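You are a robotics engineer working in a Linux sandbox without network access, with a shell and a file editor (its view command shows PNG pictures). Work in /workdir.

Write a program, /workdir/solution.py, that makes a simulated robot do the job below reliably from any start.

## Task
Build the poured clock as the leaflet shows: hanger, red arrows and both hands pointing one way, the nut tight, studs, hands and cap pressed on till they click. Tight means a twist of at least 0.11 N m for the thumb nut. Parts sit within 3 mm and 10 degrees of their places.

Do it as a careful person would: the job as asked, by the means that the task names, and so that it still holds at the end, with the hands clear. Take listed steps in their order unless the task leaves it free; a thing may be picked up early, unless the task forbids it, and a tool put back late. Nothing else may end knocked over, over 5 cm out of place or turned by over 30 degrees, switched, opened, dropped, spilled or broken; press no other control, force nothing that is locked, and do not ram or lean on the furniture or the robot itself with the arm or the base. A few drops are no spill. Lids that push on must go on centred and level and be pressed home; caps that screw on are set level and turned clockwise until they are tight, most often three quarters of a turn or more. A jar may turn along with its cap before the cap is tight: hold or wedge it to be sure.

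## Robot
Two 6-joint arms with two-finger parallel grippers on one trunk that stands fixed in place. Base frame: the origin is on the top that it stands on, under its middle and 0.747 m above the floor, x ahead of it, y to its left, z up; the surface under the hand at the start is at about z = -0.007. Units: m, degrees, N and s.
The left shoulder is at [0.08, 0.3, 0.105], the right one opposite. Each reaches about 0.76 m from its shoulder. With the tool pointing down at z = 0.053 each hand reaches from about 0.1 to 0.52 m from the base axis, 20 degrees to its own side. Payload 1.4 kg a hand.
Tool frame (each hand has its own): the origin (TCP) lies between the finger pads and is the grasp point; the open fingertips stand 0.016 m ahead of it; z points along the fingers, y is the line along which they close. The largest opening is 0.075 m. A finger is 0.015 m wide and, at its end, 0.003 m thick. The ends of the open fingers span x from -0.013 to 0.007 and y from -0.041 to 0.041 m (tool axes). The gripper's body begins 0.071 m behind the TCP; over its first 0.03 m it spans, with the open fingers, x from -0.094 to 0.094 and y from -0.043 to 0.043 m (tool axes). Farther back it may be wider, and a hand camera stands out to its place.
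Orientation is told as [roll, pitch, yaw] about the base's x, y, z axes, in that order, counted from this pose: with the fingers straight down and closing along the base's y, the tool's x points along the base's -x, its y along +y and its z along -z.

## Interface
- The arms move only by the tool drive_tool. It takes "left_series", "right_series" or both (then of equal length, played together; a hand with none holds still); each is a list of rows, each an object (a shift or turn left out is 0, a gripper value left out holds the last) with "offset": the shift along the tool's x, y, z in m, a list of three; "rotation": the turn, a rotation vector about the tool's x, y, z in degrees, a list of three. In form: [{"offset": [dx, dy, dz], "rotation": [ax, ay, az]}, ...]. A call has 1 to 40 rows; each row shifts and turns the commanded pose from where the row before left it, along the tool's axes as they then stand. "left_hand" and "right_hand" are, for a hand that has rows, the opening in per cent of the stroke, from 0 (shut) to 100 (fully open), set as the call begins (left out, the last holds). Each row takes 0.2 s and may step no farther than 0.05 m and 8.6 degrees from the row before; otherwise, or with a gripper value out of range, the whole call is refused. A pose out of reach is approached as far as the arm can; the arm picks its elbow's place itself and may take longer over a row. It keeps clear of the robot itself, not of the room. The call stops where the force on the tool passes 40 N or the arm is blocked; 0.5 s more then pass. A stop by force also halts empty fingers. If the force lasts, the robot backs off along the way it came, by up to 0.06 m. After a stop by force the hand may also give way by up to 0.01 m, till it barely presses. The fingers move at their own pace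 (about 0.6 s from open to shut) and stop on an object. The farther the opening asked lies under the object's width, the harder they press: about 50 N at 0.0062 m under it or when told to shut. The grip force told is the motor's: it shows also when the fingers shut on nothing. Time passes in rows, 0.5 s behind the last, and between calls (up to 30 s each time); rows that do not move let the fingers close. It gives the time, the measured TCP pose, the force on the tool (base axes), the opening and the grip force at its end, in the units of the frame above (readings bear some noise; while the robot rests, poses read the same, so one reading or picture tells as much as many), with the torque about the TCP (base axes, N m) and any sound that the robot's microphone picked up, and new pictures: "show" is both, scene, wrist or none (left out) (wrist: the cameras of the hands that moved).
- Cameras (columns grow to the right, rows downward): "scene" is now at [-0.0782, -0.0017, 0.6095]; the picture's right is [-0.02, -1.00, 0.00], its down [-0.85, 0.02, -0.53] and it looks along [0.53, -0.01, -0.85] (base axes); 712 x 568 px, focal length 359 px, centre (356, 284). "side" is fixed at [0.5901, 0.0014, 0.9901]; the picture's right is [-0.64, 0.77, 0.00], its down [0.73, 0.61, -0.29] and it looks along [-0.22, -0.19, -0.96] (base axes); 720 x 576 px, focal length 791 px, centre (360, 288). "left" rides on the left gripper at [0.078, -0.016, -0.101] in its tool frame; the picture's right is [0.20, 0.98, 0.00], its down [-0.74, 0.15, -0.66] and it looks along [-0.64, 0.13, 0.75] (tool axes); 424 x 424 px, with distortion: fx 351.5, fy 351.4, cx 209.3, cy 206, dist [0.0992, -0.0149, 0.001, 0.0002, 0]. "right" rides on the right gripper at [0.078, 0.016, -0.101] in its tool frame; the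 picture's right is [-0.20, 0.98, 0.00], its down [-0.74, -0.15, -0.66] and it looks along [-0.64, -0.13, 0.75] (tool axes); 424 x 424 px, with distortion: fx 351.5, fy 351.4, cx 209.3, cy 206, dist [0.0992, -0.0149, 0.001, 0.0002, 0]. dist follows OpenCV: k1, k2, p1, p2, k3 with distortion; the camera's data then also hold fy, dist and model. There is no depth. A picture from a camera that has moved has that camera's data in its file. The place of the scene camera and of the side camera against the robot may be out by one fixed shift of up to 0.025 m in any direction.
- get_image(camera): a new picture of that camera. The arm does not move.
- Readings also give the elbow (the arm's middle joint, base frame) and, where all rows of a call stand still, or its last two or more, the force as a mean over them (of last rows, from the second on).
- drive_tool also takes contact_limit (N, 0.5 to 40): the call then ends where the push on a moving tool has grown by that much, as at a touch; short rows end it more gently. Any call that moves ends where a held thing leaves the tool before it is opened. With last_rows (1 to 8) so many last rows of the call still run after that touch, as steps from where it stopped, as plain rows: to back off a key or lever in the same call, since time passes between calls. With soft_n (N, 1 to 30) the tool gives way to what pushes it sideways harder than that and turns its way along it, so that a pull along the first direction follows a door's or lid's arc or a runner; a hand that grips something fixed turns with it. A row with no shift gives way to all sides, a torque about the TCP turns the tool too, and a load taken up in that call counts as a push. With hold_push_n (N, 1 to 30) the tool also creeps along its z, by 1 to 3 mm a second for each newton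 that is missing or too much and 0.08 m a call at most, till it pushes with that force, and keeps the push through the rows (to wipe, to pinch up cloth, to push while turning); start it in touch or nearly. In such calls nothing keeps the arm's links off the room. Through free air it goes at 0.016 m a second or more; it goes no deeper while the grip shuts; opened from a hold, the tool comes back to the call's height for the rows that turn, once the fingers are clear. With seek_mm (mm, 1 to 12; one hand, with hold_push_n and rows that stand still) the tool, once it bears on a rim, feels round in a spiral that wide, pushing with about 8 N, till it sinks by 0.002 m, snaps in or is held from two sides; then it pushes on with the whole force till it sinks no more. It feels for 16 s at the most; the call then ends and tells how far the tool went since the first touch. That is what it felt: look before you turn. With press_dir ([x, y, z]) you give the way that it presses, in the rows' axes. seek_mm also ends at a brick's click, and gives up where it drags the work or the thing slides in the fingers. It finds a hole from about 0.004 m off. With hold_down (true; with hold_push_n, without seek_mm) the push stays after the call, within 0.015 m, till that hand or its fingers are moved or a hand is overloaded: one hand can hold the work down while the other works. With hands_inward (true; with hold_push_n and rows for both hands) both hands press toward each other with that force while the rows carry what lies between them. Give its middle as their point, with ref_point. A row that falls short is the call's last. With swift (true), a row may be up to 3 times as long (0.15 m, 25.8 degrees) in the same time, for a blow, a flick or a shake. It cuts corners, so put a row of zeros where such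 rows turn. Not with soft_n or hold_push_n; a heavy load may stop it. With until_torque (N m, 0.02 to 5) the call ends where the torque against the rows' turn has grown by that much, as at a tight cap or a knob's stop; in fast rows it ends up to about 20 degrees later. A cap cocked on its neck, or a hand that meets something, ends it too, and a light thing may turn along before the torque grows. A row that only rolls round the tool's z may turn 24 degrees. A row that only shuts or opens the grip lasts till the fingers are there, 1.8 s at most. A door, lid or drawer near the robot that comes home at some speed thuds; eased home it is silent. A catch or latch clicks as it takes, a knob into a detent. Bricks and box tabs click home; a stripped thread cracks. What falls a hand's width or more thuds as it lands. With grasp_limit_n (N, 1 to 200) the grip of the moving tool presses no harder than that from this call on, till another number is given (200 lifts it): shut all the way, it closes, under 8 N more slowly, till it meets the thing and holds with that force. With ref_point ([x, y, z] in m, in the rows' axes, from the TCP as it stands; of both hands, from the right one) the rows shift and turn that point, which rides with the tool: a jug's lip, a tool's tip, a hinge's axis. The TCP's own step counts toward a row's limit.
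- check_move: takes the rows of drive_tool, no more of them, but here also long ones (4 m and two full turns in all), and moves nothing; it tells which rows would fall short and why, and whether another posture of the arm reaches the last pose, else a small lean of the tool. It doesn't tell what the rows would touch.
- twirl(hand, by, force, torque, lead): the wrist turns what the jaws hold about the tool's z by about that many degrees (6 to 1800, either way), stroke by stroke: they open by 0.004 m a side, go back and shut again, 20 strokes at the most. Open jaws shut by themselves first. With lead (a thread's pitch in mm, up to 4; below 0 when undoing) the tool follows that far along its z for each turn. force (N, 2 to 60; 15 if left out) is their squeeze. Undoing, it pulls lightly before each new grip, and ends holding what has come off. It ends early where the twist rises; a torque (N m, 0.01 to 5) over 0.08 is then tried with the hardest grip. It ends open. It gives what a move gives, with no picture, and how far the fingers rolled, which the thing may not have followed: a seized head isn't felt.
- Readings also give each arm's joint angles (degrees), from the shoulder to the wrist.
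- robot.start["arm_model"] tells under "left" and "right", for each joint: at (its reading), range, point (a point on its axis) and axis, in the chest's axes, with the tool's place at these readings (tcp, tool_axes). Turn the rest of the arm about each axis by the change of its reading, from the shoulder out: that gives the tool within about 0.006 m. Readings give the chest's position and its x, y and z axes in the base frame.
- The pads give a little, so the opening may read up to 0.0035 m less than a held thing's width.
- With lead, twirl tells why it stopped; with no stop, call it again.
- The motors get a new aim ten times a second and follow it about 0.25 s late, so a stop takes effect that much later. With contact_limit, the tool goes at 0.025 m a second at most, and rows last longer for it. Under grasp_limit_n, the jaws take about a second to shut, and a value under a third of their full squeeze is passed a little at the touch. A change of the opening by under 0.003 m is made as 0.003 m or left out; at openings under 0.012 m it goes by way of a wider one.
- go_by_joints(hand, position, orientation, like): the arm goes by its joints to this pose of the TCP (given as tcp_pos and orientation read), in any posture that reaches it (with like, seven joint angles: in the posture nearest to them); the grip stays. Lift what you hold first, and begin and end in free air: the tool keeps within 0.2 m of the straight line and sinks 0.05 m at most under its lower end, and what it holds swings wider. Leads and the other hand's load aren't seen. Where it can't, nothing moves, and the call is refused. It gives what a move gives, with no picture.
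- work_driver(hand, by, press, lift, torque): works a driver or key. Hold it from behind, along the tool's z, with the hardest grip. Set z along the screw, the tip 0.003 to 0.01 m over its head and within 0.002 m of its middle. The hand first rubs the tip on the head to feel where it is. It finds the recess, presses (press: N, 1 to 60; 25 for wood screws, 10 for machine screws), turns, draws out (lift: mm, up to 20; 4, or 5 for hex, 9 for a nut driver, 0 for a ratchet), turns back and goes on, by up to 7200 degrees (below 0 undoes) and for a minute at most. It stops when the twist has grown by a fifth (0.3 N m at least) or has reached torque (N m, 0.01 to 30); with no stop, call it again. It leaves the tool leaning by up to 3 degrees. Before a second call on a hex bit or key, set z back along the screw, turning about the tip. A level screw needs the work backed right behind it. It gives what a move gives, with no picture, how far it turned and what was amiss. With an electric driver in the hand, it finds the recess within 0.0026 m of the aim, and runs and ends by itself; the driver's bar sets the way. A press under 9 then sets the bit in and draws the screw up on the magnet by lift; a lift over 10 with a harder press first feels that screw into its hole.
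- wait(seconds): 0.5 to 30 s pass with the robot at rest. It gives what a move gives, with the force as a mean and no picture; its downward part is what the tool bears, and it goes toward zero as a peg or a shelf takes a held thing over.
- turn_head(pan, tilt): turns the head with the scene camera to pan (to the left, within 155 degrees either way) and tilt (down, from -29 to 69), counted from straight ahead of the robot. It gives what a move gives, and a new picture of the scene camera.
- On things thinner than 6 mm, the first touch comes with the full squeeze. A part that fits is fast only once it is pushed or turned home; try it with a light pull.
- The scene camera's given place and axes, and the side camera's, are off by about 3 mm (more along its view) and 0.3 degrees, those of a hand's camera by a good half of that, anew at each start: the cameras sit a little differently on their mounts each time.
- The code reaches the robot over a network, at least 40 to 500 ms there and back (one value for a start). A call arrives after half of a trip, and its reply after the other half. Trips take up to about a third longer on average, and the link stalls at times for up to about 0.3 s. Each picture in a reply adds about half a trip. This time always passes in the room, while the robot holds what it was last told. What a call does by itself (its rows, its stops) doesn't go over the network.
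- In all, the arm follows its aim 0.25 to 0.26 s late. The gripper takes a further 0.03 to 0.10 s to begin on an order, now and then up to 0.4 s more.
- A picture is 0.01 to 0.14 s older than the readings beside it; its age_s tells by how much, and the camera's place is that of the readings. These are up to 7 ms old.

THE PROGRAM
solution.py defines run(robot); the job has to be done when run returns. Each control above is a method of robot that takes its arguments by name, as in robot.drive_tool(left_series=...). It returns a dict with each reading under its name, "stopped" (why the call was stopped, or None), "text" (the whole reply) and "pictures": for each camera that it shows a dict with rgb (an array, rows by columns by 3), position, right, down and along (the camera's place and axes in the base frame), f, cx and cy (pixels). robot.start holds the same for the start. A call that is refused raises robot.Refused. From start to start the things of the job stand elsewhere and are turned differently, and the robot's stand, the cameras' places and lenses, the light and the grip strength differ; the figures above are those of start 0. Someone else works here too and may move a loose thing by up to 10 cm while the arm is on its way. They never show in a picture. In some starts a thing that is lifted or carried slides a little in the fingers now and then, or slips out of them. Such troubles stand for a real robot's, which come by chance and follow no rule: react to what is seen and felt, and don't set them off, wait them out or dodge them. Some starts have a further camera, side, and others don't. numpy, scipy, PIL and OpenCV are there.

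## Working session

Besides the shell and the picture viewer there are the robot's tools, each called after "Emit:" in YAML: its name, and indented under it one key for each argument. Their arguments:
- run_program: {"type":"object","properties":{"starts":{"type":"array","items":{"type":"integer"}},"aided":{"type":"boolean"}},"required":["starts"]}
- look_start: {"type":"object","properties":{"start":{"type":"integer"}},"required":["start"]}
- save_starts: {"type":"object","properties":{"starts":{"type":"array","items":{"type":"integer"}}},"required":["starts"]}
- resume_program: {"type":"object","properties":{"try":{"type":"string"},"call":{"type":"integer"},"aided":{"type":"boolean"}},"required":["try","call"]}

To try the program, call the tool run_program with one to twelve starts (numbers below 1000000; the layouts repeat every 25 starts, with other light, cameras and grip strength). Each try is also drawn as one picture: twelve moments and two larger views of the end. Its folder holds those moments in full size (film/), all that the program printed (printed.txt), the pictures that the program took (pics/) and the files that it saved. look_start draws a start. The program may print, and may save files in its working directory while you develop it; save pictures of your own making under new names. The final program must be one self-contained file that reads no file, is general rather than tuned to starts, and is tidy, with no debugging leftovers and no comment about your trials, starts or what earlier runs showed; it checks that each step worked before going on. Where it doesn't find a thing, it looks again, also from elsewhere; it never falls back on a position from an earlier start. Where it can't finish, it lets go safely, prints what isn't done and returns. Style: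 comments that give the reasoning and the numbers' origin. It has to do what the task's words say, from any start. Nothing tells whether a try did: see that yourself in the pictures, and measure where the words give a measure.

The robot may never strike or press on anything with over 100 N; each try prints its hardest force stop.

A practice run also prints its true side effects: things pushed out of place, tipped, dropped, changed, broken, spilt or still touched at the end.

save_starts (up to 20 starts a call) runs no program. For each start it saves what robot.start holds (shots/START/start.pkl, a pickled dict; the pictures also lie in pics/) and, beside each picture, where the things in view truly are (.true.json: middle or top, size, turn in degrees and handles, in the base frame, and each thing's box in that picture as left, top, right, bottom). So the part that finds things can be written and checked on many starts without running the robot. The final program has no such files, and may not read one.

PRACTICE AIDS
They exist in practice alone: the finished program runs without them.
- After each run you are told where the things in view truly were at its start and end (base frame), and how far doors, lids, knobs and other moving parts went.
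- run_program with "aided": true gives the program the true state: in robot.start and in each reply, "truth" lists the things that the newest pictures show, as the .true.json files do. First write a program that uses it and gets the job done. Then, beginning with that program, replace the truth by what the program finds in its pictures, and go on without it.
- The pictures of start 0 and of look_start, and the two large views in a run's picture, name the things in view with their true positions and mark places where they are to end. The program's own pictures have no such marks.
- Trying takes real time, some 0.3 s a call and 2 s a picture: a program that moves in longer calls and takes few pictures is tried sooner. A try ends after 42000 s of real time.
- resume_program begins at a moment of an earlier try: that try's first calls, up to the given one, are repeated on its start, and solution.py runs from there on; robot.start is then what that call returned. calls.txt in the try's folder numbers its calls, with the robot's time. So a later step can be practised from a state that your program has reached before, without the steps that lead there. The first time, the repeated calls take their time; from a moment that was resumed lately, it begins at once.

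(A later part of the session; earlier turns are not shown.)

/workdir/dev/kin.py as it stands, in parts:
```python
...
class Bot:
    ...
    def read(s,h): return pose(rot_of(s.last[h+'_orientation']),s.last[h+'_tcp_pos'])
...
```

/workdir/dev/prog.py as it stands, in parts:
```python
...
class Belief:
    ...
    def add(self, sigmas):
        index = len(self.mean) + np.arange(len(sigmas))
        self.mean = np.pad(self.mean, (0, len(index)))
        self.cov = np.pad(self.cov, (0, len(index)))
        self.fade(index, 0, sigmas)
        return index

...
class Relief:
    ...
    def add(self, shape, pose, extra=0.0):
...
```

Emit:
run_program:
  starts: [110,111,112,113,114,115,118,119,121,122,123,124]
  aided: true

```text
start 110: the program ran to its end; ended at 1209 s after 653 calls; force stops 0; side effects: none; picture: runs/085_start110/film.png
truly, at the start (base frame, m): clock holder middle [0.389, 0.05, 0.009], turned 110.0 degrees; clock movement middle [0.268, 0.36, 0.021], turned -34.0 degrees; steel hanger middle [0.426, -0.151, 0.011], turned -92.0 degrees; rubber washer middle [0.287, -0.145, 0.012], turned 178.0 degrees; poured dial middle [0.429, 0.308, 0.03], turned -166.0 degrees; steel washer middle [0.285, -0.195, 0.012], turned 178.0 degrees; thumb nut middle [0.283, -0.245, 0.015], turned 178.0 degrees; hour stud middle [0.232, 0.001, 0.0], turned 13.0 degrees; hour stud middle [0.197, -0.217, 0.0], turned 71.0 degrees; hour stud middle [0.171, -0.117, 0.0], turned -118.0 degrees; hour stud middle [0.53, -0.179, 0.0], turned -22.0 degrees; hour hand middle [0.441, -0.217, 0.014], turned 88.0 degrees; minute hand middle [0.425, -0.266, 0.014], turned 88.0 degrees; red cap middle [0.593, -0.173, -0.001], turned 143.0 degrees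; parts board middle [0.37, -0.209, 0.005], turned -92.0 degrees; leaflet middle [0.643, 0.11, 0.125], turned -93.0 degrees
truly, at the end (base frame, m): clock holder middle [0.389, 0.05, 0.009], turned 110.0 degrees; clock movement middle [0.401, 0.055, 0.033], turned 110.0 degrees; steel hanger middle [0.38, 0.045, 0.022], turned 116.0 degrees; rubber washer middle [0.401, 0.055, 0.024], turned -168.0 degrees; poured dial middle [0.401, 0.055, 0.028], turned 117.0 degrees; steel washer middle [0.401, 0.055, 0.032], turned -153.0 degrees; thumb nut middle [0.401, 0.055, 0.036], turned -160.0 degrees; hour stud middle [0.373, 0.108, 0.033], turned 42.0 degrees; hour stud middle [0.454, 0.083, 0.033], turned 119.0 degrees; hour stud middle [0.348, 0.028, 0.033], turned -129.0 degrees; hour stud middle [0.429, 0.002, 0.033], turned 5.0 degrees; hour hand middle [0.386, 0.049, 0.047], turned 111.0 degrees; minute hand middle [0.373, 0.044, 0.053], turned 111.0 degrees; red cap middle [0.401, 0.055, 0.063], turned -176.0 degrees; wooden puck middle [0.429, 0.308, 0.01], turned 154.0 degrees; parts board middle [0.37, -0.209, 0.005], turned -92.0 degrees
The clock is built.

start 111: the program ran to its end; ended at 1263 s after 737 calls; force stops 0; side effects: none; picture: runs/085_start111/film.png
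truly, at the start (base frame, m): clock holder middle [0.383, 0.171, 0.011], turned -8.0 degrees; clock movement middle [0.212, 0.19, 0.023], turned 83.0 degrees; steel hanger middle [0.455, -0.069, 0.013], turned -94.0 degrees; rubber washer middle [0.316, -0.058, 0.014], turned 176.0 degrees; poured dial middle [0.346, 0.355, 0.032], turned -152.0 degrees; steel washer middle [0.312, -0.108, 0.014], turned 176.0 degrees; thumb nut middle [0.308, -0.158, 0.017], turned 176.0 degrees; hour stud middle [0.482, -0.26, 0.002], turned -77.0 degrees; hour stud middle [0.252, -0.191, 0.002], turned 128.0 degrees; hour stud middle [0.233, 0.076, 0.002], turned 81.0 degrees; hour stud middle [0.21, 0.032, 0.002], turned -116.0 degrees; hour hand middle [0.467, -0.135, 0.016], turned 86.0 degrees; minute hand middle [0.45, -0.184, 0.016], turned 86.0 degrees; red cap middle [0.261, 0.0, 0.001], turned 72.0 degrees; wooden puck middle [0.346, 0.355, 0.012], turned 168.0 degrees; parts board middle [0.396, -0.125, 0.007], turned -94.0 degrees
truly, at the end (base frame, m): clock holder middle [0.383, 0.171, 0.011], turned -8.0 degrees; steel hanger middle [0.384, 0.183, 0.024], turned -7.0 degrees; rubber washer middle [0.381, 0.158, 0.026], turned -146.0 degrees; poured dial middle [0.381, 0.159, 0.03], turned -5.0 degrees; steel washer middle [0.381, 0.159, 0.034], turned -145.0 degrees; thumb nut middle [0.381, 0.158, 0.038], turned -142.0 degrees; hour stud middle [0.375, 0.099, 0.035], turned -31.0 degrees; hour stud middle [0.441, 0.153, 0.035], turned 173.0 degrees; hour stud middle [0.386, 0.218, 0.035], turned 116.0 degrees; hour stud middle [0.321, 0.164, 0.035], turned -80.0 degrees; hour hand middle [0.383, 0.174, 0.049], turned -8.0 degrees; minute hand middle [0.386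, 0.188, 0.055], turned -9.0 degrees; red cap middle [0.381, 0.158, 0.065], turned 94.0 degrees; wooden puck middle [0.346, 0.355, 0.012], turned 168.0 degrees
the hour hand is not seen where it should be
The clock is built.

start 112: the program ran to its end; ended at 1252 s after 712 calls; force stops 0; side effects: none; picture: runs/085_start112/film.png
truly, at the start (base frame, m): clock holder middle [0.392, 0.01, 0.013], turned 80.0 degrees; clock movement middle [0.306, 0.207, 0.025], turned 134.0 degrees; steel hanger middle [0.38, -0.167, 0.015], turned -87.0 degrees; rubber washer middle [0.241, -0.173, 0.016], turned -177.0 degrees; poured dial middle [0.478, 0.298, 0.034], turned -124.0 degrees; steel washer middle [0.244, -0.223, 0.016], turned -177.0 degrees; thumb nut middle [0.246, -0.273, 0.019], turned -177.0 degrees; hour stud middle [0.351, -0.196, 0.011], turned -175.0 degrees; hour stud middle [0.243, -0.317, 0.012], turned 98.0 degrees; hour stud middle [0.49, -0.165, 0.004], turned -145.0 degrees; hour stud middle [0.159, -0.157, 0.004], turned 54.0 degrees; hour hand middle [0.401, -0.231, 0.018], turned 93.0 degrees; minute hand middle [0.389, -0.281, 0.018], turned 93.0 degrees; red cap middle [0.179, 0.087, 0.003], turned 135.0 degrees; wooden puck middle [0.478, 0.298, 0.014], turned -164.0 degrees; parts board middle [0.329, -0.229, 0.009], turned -87.0 degrees
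truly, at the end (base frame, m): clock holder middle [0.392, 0.01, 0.013], turned 80.0 degrees; clock movement middle [0.403, 0.007, 0.037], turned 80.0 degrees; steel hanger middle [0.38, 0.012, 0.026], turned 78.0 degrees; rubber washer middle [0.403, 0.006, 0.028], turned -174.0 degrees; poured dial middle [0.403, 0.008, 0.032], turned 77.0 degrees; steel washer middle [0.403, 0.007, 0.036], turned -147.0 degrees; thumb nut middle [0.403, 0.007, 0.04], turned -135.0 degrees; hour stud middle [0.417, 0.066, 0.037], turned 32.0 degrees; hour stud middle [0.462, -0.006, 0.037], turned 165.0 degrees; hour stud middle [0.345, 0.021, 0.037], turned -158.0 degrees; hour stud middle [0.39, -0.051, 0.037], turned 49.0 degrees; hour hand middle [0.387, 0.01, 0.051], turned 80.0 degrees; minute hand middle [0.373, 0.012, 0.057], turned 81.0 degrees; red cap middle [0.403, 0.007, 0.067], turned 54.0 degrees; parts board middle [0.329, -0.229, 0.009], turned -87.0 degrees; wooden puck middle [0.477, 0.298, 0.014], turned -164.0 degrees
the stud is not seen where it should be
The clock is built.

start 113: the program ran to its end; ended at 1254 s after 747 calls; force stops 0; side effects: none; picture: runs/085_start113/film.png
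truly, at the start (base frame, m): clock holder middle [0.43, -0.268, 0.012], turned 122.0 degrees; clock movement middle [0.299, -0.44, 0.024], turned -75.0 degrees; steel hanger middle [0.607, -0.345, 0.014], turned -48.0 degrees; rubber washer middle [0.504, -0.438, 0.015], turned -138.0 degrees; poured dial middle [0.344, -0.052, 0.033], turned -118.0 degrees; steel washer middle [0.537, -0.476, 0.014], turned -138.0 degrees; thumb nut middle [0.571, -0.513, 0.018], turned -138.0 degrees; hour stud middle [0.723, -0.303, 0.002], turned -138.0 degrees; hour stud middle [0.326, -0.341, 0.002], turned 130.0 degrees; hour stud middle [0.746, -0.323, 0.002], turned -153.0 degrees; hour hand middle [0.664, -0.382, 0.017], turned 132.0 degrees; minute hand middle [0.687, -0.429, 0.017], turned 132.0 degrees; red cap middle [0.296, -0.171, 0.002], turned -84.0 degrees; wooden puck middle [0.344, -0.052, 0.013], turned -158.0 degrees
truly, at the end (base frame, m): clock holder middle [0.43, -0.268, 0.012], turned 122.0 degrees; clock movement middle [0.44, -0.262, 0.036], turned 122.0 degrees; steel hanger middle [0.421, -0.275, 0.025], turned 124.0 degrees; rubber washer middle [0.44, -0.261, 0.027], turned -118.0 degrees; poured dial middle [0.44, -0.261, 0.031], turned 123.0 degrees; steel washer middle [0.44, -0.262, 0.034], turned -115.0 degrees; thumb nut middle [0.44, -0.262, 0.039], turned -119.0 degrees; hour stud middle [0.389, -0.294, 0.036], turned -135.0 degrees; hour stud middle [0.407, -0.211, 0.036], turned 153.0 degrees; hour stud middle [0.472, -0.312, 0.036], turned -86.0 degrees; hour stud middle [0.49, -0.229, 0.036], turned -115.0 degrees; hour hand middle [0.426, -0.27, 0.05], turned 120.0 degrees; minute hand middle [0.414, -0.278, 0.056], turned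 122.0 degrees; red cap middle [0.44, -0.262, 0.066], turned -113.0 degrees
The clock is built.

start 114: the program ran to its end; ended at 1236 s after 668 calls; force stops 0; side effects: none; picture: runs/085_start114/film.png
truly, at the start (base frame, m): clock holder middle [0.369, 0.119, 0.007], turned 23.0 degrees; clock movement middle [0.202, 0.076, 0.019], turned 118.0 degrees; steel hanger middle [0.447, -0.118, 0.009], turned -94.0 degrees; rubber washer middle [0.308, -0.109, 0.01], turned 176.0 degrees; poured dial middle [0.362, 0.321, 0.028], turned -170.0 degrees; steel washer middle [0.305, -0.159, 0.009], turned 176.0 degrees; thumb nut middle [0.302, -0.209, 0.012], turned 176.0 degrees; hour stud middle [0.225, -0.242, -0.003], turned -57.0 degrees; hour stud middle [0.206, -0.056, -0.003], turned -60.0 degrees; hour stud middle [0.556, -0.118, -0.003], turned -143.0 degrees; hour stud middle [0.566, -0.025, -0.003], turned 3.0 degrees; hour hand middle [0.46, -0.184, 0.012], turned 86.0 degrees; minute hand middle [0.443, -0.233, 0.012], turned 86.0 degrees; red cap middle [0.521, 0.055, -0.004], turned 73.0 degrees; wooden puck middle [0.362, 0.321, 0.008], turned 150.0 degrees; parts board middle [0.389, -0.175, 0.003], turned -94.0 degrees
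truly, at the end (base frame, m): clock holder middle [0.369, 0.119, 0.007], turned 23.0 degrees; clock movement middle [0.373, 0.107, 0.031], turned 23.0 degrees; steel hanger middle [0.363, 0.129, 0.02], turned 25.0 degrees; rubber washer middle [0.373, 0.107, 0.022], turned -158.0 degrees; poured dial middle [0.373, 0.107, 0.026], turned 23.0 degrees; steel washer middle [0.373, 0.107, 0.029], turned -152.0 degrees; thumb nut middle [0.373, 0.107, 0.034], turned -159.0 degrees; hour stud middle [0.318, 0.083, 0.031], turned -74.0 degrees; hour stud middle [0.349, 0.162, 0.031], turned -15.0 degrees; hour stud middle [0.397, 0.052, 0.031], turned -120.0 degrees; hour stud middle [0.428, 0.131, 0.031], turned 8.0 degrees; hour hand middle [0.367, 0.122, 0.044], turned 22.0 degrees; minute hand middle [0.362, 0.135, 0.051], turned 22.0 degrees; red cap middle [0.373, 0.107, 0.06], turned 77.0 degrees; wooden puck middle [0.362, 0.318, 0.008], turned 151.0 degrees; parts board middle [0.389, -0.175, 0.003], turned -94.0 degrees
The clock is built.

start 115: the program ran to its end; ended at 1198 s after 678 calls; force stops 0; side effects: none; picture: runs/085_start115/film.png
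truly, at the start (base frame, m): clock holder middle [0.455, -0.176, 0.015], turned -131.0 degrees; clock movement middle [0.313, -0.241, 0.027], turned -136.0 degrees; steel hanger middle [0.608, -0.267, 0.018], turned -38.0 degrees; rubber washer middle [0.522, -0.377, 0.018], turned -128.0 degrees; poured dial middle [0.26, 0.018, 0.036], turned -64.0 degrees; steel washer middle [0.562, -0.408, 0.018], turned -128.0 degrees; thumb nut middle [0.601, -0.438, 0.021], turned -128.0 degrees; hour stud middle [0.752, -0.44, 0.006], turned -51.0 degrees; hour stud middle [0.625, -0.486, 0.014], turned 173.0 degrees; hour stud middle [0.738, -0.355, 0.006], turned -109.0 degrees; hour stud middle [0.667, -0.493, 0.006], turned -32.0 degrees; hour hand middle [0.67, -0.293, 0.02], turned 142.0 degrees; minute hand middle [0.701, -0.335, 0.02], turned 142.0 degrees; red cap middle [0.187, -0.229, 0.005], turned -34.0 degrees; parts board middle [0.622, -0.347, 0.011], turned -38.0 degrees; wooden puck middle [0.26, 0.018, 0.016], turned -104.0 degrees
truly, at the end (base frame, m): clock holder middle [0.455, -0.176, 0.015], turned -131.0 degrees; clock movement middle [0.446, -0.168, 0.039], turned -132.0 degrees; steel hanger middle [0.463, -0.186, 0.028], turned -137.0 degrees; rubber washer middle [0.446, -0.168, 0.031], turned -103.0 degrees; poured dial middle [0.446, -0.169, 0.034], turned -130.0 degrees; steel washer middle [0.446, -0.168, 0.038], turned -96.0 degrees; thumb nut middle [0.446, -0.168, 0.043], turned -104.0 degrees; hour stud middle [0.492, -0.207, 0.039], turned 20.0 degrees; hour stud middle [0.4, -0.13, 0.039], turned -139.0 degrees; hour stud middle [0.407, -0.215, 0.039], turned -12.0 degrees; hour hand middle [0.458, -0.179, 0.053], turned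 -132.0 degrees; minute hand middle [0.468, -0.189, 0.06], turned -132.0 degrees; red cap middle [0.446, -0.168, 0.069], turned -135.0 degrees
The clock is built.

start 118: the program ran to its end; ended at 1086 s after 625 calls; force stops 0; side effects: none; picture: runs/085_start118/film.png
truly, at the start (base frame, m): clock holder middle [0.444, 0.102, 0.008], turned 10.0 degrees; clock movement middle [0.164, 0.283, 0.02], turned -80.0 degrees; steel hanger middle [0.451, -0.132, 0.01], turned -106.0 degrees; rubber washer middle [0.318, -0.093, 0.011], turned 164.0 degrees; poured dial middle [0.391, 0.348, 0.029], turned -146.0 degrees; steel washer middle [0.304, -0.141, 0.011], turned 164.0 degrees; thumb nut middle [0.29, -0.189, 0.014], turned 164.0 degrees; hour stud middle [0.188, 0.141, -0.001], turned 160.0 degrees; hour stud middle [0.174, 0.021, -0.001], turned 164.0 degrees; hour stud middle [0.335, 0.043, -0.001], turned 47.0 degrees; hour stud middle [0.281, 0.045, -0.001], turned 83.0 degrees; hour hand middle [0.45, -0.199, 0.013], turned 74.0 degrees; minute hand middle [0.423, -0.243, 0.013], turned 74.0 degrees; red cap middle [0.313, 0.091, -0.002], turned -152.0 degrees; wooden puck middle [0.391, 0.348, 0.009], turned 174.0 degrees; parts board middle [0.383, -0.174, 0.004], turned -106.0 degrees
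truly, at the end (base frame, m): clock holder middle [0.444, 0.102, 0.008], turned 10.0 degrees; clock movement middle [0.447, 0.091, 0.032], turned 10.0 degrees; steel hanger middle [0.442, 0.115, 0.021], turned 10.0 degrees; rubber washer middle [0.446, 0.091, 0.023], turned -174.0 degrees; poured dial middle [0.446, 0.09, 0.027], turned 8.0 degrees; steel washer middle [0.446, 0.09, 0.031], turned -164.0 degrees; thumb nut middle [0.447, 0.091, 0.035], turned -165.0 degrees; hour stud middle [0.505, 0.099, 0.032], turned 179.0 degrees; hour stud middle [0.454, 0.031, 0.032], turned -158.0 degrees; hour stud middle [0.437, 0.15, 0.032], turned 63.0 degrees; hour stud middle [0.386, 0.082, 0.032], turned 99.0 degrees; hour hand middle [0.445, 0.107, 0.046], turned 7.0 degrees; minute hand middle [0.442, 0.12, 0.052], turned 9.0 degrees; red cap middle [0.447, 0.091, 0.062], turned 107.0 degrees; wooden puck middle [0.391, 0.347, 0.009], turned 174.0 degrees; parts board middle [0.383, -0.174, 0.004], turned -106.0 degrees
The clock is built.

start 119: the program ran to its end; ended at 1163 s after 749 calls; force stops 0; side effects: none; picture: runs/085_start119/film.png
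truly, at the start (base frame, m): clock holder middle [0.317, 0.087, 0.012], turned 91.0 degrees; clock movement middle [0.119, 0.063, 0.024], turned 37.0 degrees; steel hanger middle [0.365, -0.125, 0.014], turned -80.0 degrees; rubber washer middle [0.228, -0.148, 0.015], turned -170.0 degrees; poured dial middle [0.28, 0.299, 0.033], turned -110.0 degrees; steel washer middle [0.236, -0.197, 0.015], turned -170.0 degrees; thumb nut middle [0.245, -0.246, 0.018], turned -170.0 degrees; hour stud middle [0.318, -0.171, 0.011], turned 156.0 degrees; hour stud middle [0.165, -0.02, 0.003], turned 99.0 degrees; hour stud middle [0.173, -0.119, 0.003], turned 9.0 degrees; hour stud middle [0.48, -0.233, 0.003], turned -128.0 degrees; hour hand middle [0.393, -0.186, 0.017], turned 100.0 degrees; minute hand middle [0.388, -0.237, 0.017], turned 100.0 degrees; red cap middle [0.119, 0.356, 0.002], turned 112.0 degrees; parts board middle [0.322, -0.193, 0.008], turned -80.0 degrees; leaflet middle [0.549, 0.111, 0.128], turned -84.0 degrees
truly, at the end (base frame, m): clock holder middle [0.317, 0.087, 0.012], turned 91.0 degrees; clock movement middle [0.33, 0.087, 0.036], turned 91.0 degrees; steel hanger middle [0.307, 0.086, 0.025], turned 91.0 degrees; rubber washer middle [0.331, 0.087, 0.027], turned -157.0 degrees; poured dial middle [0.331, 0.087, 0.031], turned 90.0 degrees; steel washer middle [0.33, 0.086, 0.035], turned -143.0 degrees; thumb nut middle [0.33, 0.087, 0.039], turned -158.0 degrees; hour stud middle [0.391, 0.087, 0.036], turned -163.0 degrees; hour stud middle [0.271, 0.087, 0.036], turned 127.0 degrees; hour stud middle [0.331, 0.147, 0.036], turned 49.0 degrees; hour stud middle [0.33, 0.027, 0.036], turned -89.0 degrees; hour hand middle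 [0.314, 0.086, 0.05], turned 93.0 degrees; minute hand middle [0.3, 0.085, 0.056], turned 92.0 degrees; red cap middle [0.33, 0.087, 0.066], turned -166.0 degrees; wooden puck middle [0.281, 0.299, 0.013], turned -150.0 degrees; parts board middle [0.322, -0.193, 0.008], turned -80.0 degrees
The clock is built.

start 121: the program ran to its end; ended at 1066 s after 743 calls; force stops 0; side effects: none; picture: runs/085_start121/film.png
truly, at the start (base frame, m): clock holder middle [0.257, 0.145, 0.014], turned 117.0 degrees; clock movement middle [0.182, -0.139, 0.026], turned 59.0 degrees; steel hanger middle [0.42, -0.109, 0.016], turned -90.0 degrees; rubber washer middle [0.281, -0.11, 0.017], turned -180.0 degrees; poured dial middle [0.361, 0.333, 0.035], turned -172.0 degrees; steel washer middle [0.281, -0.16, 0.016], turned -180.0 degrees; thumb nut middle [0.281, -0.21, 0.019], turned -180.0 degrees; hour stud middle [0.236, -0.202, 0.004], turned 93.0 degrees; hour stud middle [0.498, -0.173, 0.004], turned -31.0 degrees; hour stud middle [0.373, -0.27, 0.004], turned 60.0 degrees; hour hand middle [0.438, -0.174, 0.019], turned 90.0 degrees; minute hand middle [0.424, -0.224, 0.019], turned 90.0 degrees; red cap middle [0.298, 0.007, 0.003], turned 162.0 degrees; wooden puck middle [0.361, 0.333, 0.015], turned 148.0 degrees; parts board middle [0.366, -0.17, 0.01], turned -90.0 degrees; leaflet middle [0.629, 0.007, 0.13], turned -89.0 degrees
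truly, at the end (base frame, m): clock holder middle [0.257, 0.145, 0.014], turned 117.0 degrees; clock movement middle [0.268, 0.151, 0.038], turned 117.0 degrees; steel hanger middle [0.247, 0.14, 0.027], turned 118.0 degrees; rubber washer middle [0.268, 0.151, 0.029], turned -150.0 degrees; poured dial middle [0.268, 0.151, 0.033], turned 116.0 degrees; steel washer middle [0.267, 0.151, 0.036], turned -140.0 degrees; thumb nut middle [0.268, 0.151, 0.041], turned 177.0 degrees; hour stud middle [0.214, 0.125, 0.038], turned 139.0 degrees; hour stud middle [0.242, 0.205, 0.038], turned 15.0 degrees; hour stud middle [0.294, 0.097, 0.038], turned -155.0 degrees; hour stud middle [0.322, 0.177, 0.038], turned -47.0 degrees; hour hand middle [0.253, 0.144, 0.051], turned 117.0 degrees; minute hand middle [0.241, 0.136, 0.058], turned 120.0 degrees; red cap middle [0.268, 0.151, 0.067], turned -162.0 degrees; wooden puck middle [0.36, 0.333, 0.015], turned 148.0 degrees; parts board middle [0.366, -0.17, 0.01], turned -90.0 degrees
the left arm stopped: stopped in row 4 (left hand): the held thing left the tool; the commanded pose is now the measured one
the hanger has left the fingers
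The clock is built.

start 122: the program ran to its end; ended at 1251 s after 701 calls; force stops 0; side effects: none; picture: runs/085_start122/film.png
truly, at the start (base frame, m): clock holder middle [0.422, -0.221, 0.015], turned -53.0 degrees; clock movement middle [0.252, -0.262, 0.027], turned 32.0 degrees; steel hanger middle [0.454, -0.423, 0.017], turned -28.0 degrees; rubber washer middle [0.389, -0.546, 0.018], turned -118.0 degrees; poured dial middle [0.209, -0.079, 0.036], turned -71.0 degrees; steel washer middle [0.434, -0.57, 0.017], turned -118.0 degrees; thumb nut middle [0.478, -0.593, 0.02], turned -118.0 degrees; hour stud middle [0.322, -0.347, 0.005], turned 0.0 degrees; hour stud middle [0.571, -0.541, 0.005], turned 49.0 degrees; hour stud middle [0.638, -0.579, 0.005], turned 174.0 degrees; hour stud middle [0.36, -0.484, 0.005], turned -15.0 degrees; hour hand middle [0.52, -0.438, 0.019], turned 152.0 degrees; minute hand middle [0.558, -0.474, 0.019], turned 152.0 degrees; red cap middle [0.249, -0.145, 0.004], turned -142.0 degrees; parts board middle [0.482, -0.499, 0.011], turned -28.0 degrees
truly, at the end (base frame, m): clock holder middle [0.422, -0.221, 0.015], turned -53.0 degrees; clock movement middle [0.412, -0.229, 0.039], turned -52.0 degrees; steel hanger middle [0.433, -0.216, 0.028], turned -59.0 degrees; rubber washer middle [0.412, -0.23, 0.03], turned -81.0 degrees; poured dial middle [0.412, -0.228, 0.034], turned -58.0 degrees; steel washer middle [0.412, -0.23, 0.037], turned -80.0 degrees; thumb nut middle [0.412, -0.229, 0.042], turned -79.0 degrees; hour stud middle [0.361, -0.261, 0.038], turned 13.0 degrees; hour stud middle [0.444, -0.279, 0.038], turned 71.0 degrees; hour stud middle [0.463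, -0.196, 0.039], turned 37.0 degrees; hour stud middle [0.38, -0.178, 0.039], turned -16.0 degrees; hour hand middle [0.424, -0.219, 0.052], turned -52.0 degrees; minute hand middle [0.435, -0.211, 0.059], turned -52.0 degrees; red cap middle [0.412, -0.229, 0.068], turned -165.0 degrees; wooden puck middle [0.209, -0.079, 0.016], turned -111.0 degrees
the fingers did not close on the stud
The clock is built.

start 123: the program ran to its end; ended at 817 s after 532 calls; force stops 0; side effects: none; picture: runs/085_start123/film.png
truly, at the start (base frame, m): clock holder middle [0.204, 0.092, 0.014], turned 126.0 degrees; clock movement middle [0.215, -0.202, 0.027], turned -38.0 degrees; steel hanger middle [0.391, -0.296, 0.017], turned -92.0 degrees; rubber washer middle [0.252, -0.292, 0.018], turned 178.0 degrees; poured dial middle [0.408, 0.194, 0.036], turned -153.0 degrees; steel washer middle [0.251, -0.342, 0.017], turned 178.0 degrees; thumb nut middle [0.249, -0.392, 0.02], turned 178.0 degrees; hour stud middle [0.168, -0.283, 0.005], turned 148.0 degrees; hour stud middle [0.462, -0.376, 0.005], turned 91.0 degrees; hour stud middle [0.182, -0.407, 0.005], turned 6.0 degrees; hour stud middle [0.345, -0.486, 0.005], turned 125.0 degrees; hour hand middle [0.407, -0.362, 0.019], turned 88.0 degrees; minute hand middle [0.391, -0.411, 0.019], turned 88.0 degrees; red cap middle [0.302, -0.209, 0.004], turned 98.0 degrees; wooden puck middle [0.408, 0.194, 0.016], turned 167.0 degrees; parts board middle [0.335, -0.354, 0.011], turned -92.0 degrees
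truly, at the end (base frame, m): clock holder middle [0.204, 0.092, 0.014], turned 126.0 degrees; clock movement middle [0.215, 0.099, 0.039], turned 126.0 degrees; steel hanger middle [0.196, 0.091, 0.033], turned 115.0 degrees; rubber washer middle [0.252, -0.292, 0.018], turned 178.0 degrees; poured dial middle [0.408, 0.194, 0.036], turned -153.0 degrees; steel washer middle [0.251, -0.342, 0.017], turned 178.0 degrees; thumb nut middle [0.249, -0.392, 0.02], turned 178.0 degrees; hour stud middle [0.168, -0.283, 0.005], turned 148.0 degrees; hour stud middle [0.462, -0.376, 0.005], turned 91.0 degrees; hour stud middle [0.182, -0.407, 0.005], turned 6.0 degrees; hour stud middle [0.345, -0.486, 0.005], turned 125.0 degrees; hour hand middle [0.407, -0.362, 0.019], turned 88.0 degrees; minute hand middle [0.391, -0.411, 0.019], turned 88.0 degrees; red cap middle [0.302, -0.209, 0.004], turned 98.0 degrees; parts board middle [0.335, -0.354, 0.011], turned -92.0 degrees; wooden puck middle [0.408, 0.194, 0.016], turned 167.0 degrees
the left arm stopped: stopped in row 20 (left hand): the held thing left the tool; the commanded pose is now the measured one
the hanger has left the fingers
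the hanger is nowhere to be seen
the hanger is nowhere to be seen
the hanger is nowhere to be seen
Stopping: the hanger could not be put in its place.
Not done: hanger, rubber washer, dial, steel washer, thumb nut, stud, stud, stud, stud, hour hand, minute hand, cap

start 124: the program ran to its end; ended at 996 s after 666 calls; force stops 0; side effects: none; picture: runs/085_start124/film.png
truly, at the start (base frame, m): clock holder middle [0.33, 0.068, 0.014], turned -89.0 degrees; clock movement middle [0.178, 0.04, 0.026], turned -99.0 degrees; steel hanger middle [0.302, -0.122, 0.016], turned -97.0 degrees; rubber washer middle [0.164, -0.105, 0.017], turned 173.0 degrees; poured dial middle [0.354, 0.282, 0.035], turned -139.0 degrees; steel washer middle [0.158, -0.155, 0.017], turned 173.0 degrees; thumb nut middle [0.152, -0.205, 0.02], turned 173.0 degrees; hour stud middle [0.474, -0.12, 0.005], turned -106.0 degrees; hour stud middle [0.445, -0.015, 0.005], turned -25.0 degrees; hour stud middle [0.089, 0.036, 0.005], turned -79.0 degrees; hour hand middle [0.312, -0.188, 0.019], turned 83.0 degrees; minute hand middle [0.292, -0.236, 0.019], turned 83.0 degrees; red cap middle [0.209, 0.26, 0.004], turned -178.0 degrees; wooden puck middle [0.354, 0.282, 0.015], turned -179.0 degrees; parts board middle [0.241, -0.175, 0.01], turned -97.0 degrees; leaflet middle [0.6, 0.053, 0.13], turned -88.0 degrees
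truly, at the end (base frame, m): clock holder middle [0.33, 0.068, 0.014], turned -89.0 degrees; clock movement middle [0.317, 0.068, 0.038], turned -89.0 degrees; steel hanger middle [0.341, 0.07, 0.027], turned -85.0 degrees; rubber washer middle [0.317, 0.069, 0.029], turned -154.0 degrees; poured dial middle [0.317, 0.068, 0.033], turned -91.0 degrees; steel washer middle [0.317, 0.068, 0.037], turned -157.0 degrees; thumb nut middle [0.317, 0.068, 0.041], turned -44.0 degrees; hour stud middle [0.257, 0.068, 0.038], turned -64.0 degrees; hour stud middle [0.377, 0.067, 0.038], turned -75.0 degrees; hour stud middle [0.317, 0.008, 0.038], turned -15.0 degrees; hour stud middle [0.318, 0.128, 0.038], turned -29.0 degrees; hour hand middle [0.333, 0.068, 0.052], turned -89.0 degrees; minute hand middle [0.347, 0.069, 0.058], turned -89.0 degrees; red cap middle [0.317, 0.068, 0.068], turned -146.0 degrees; wooden puck middle [0.354, 0.281, 0.015], turned -179.0 degrees; parts board middle [0.241, -0.175, 0.01], turned -97.0 degrees
The clock is built.
```

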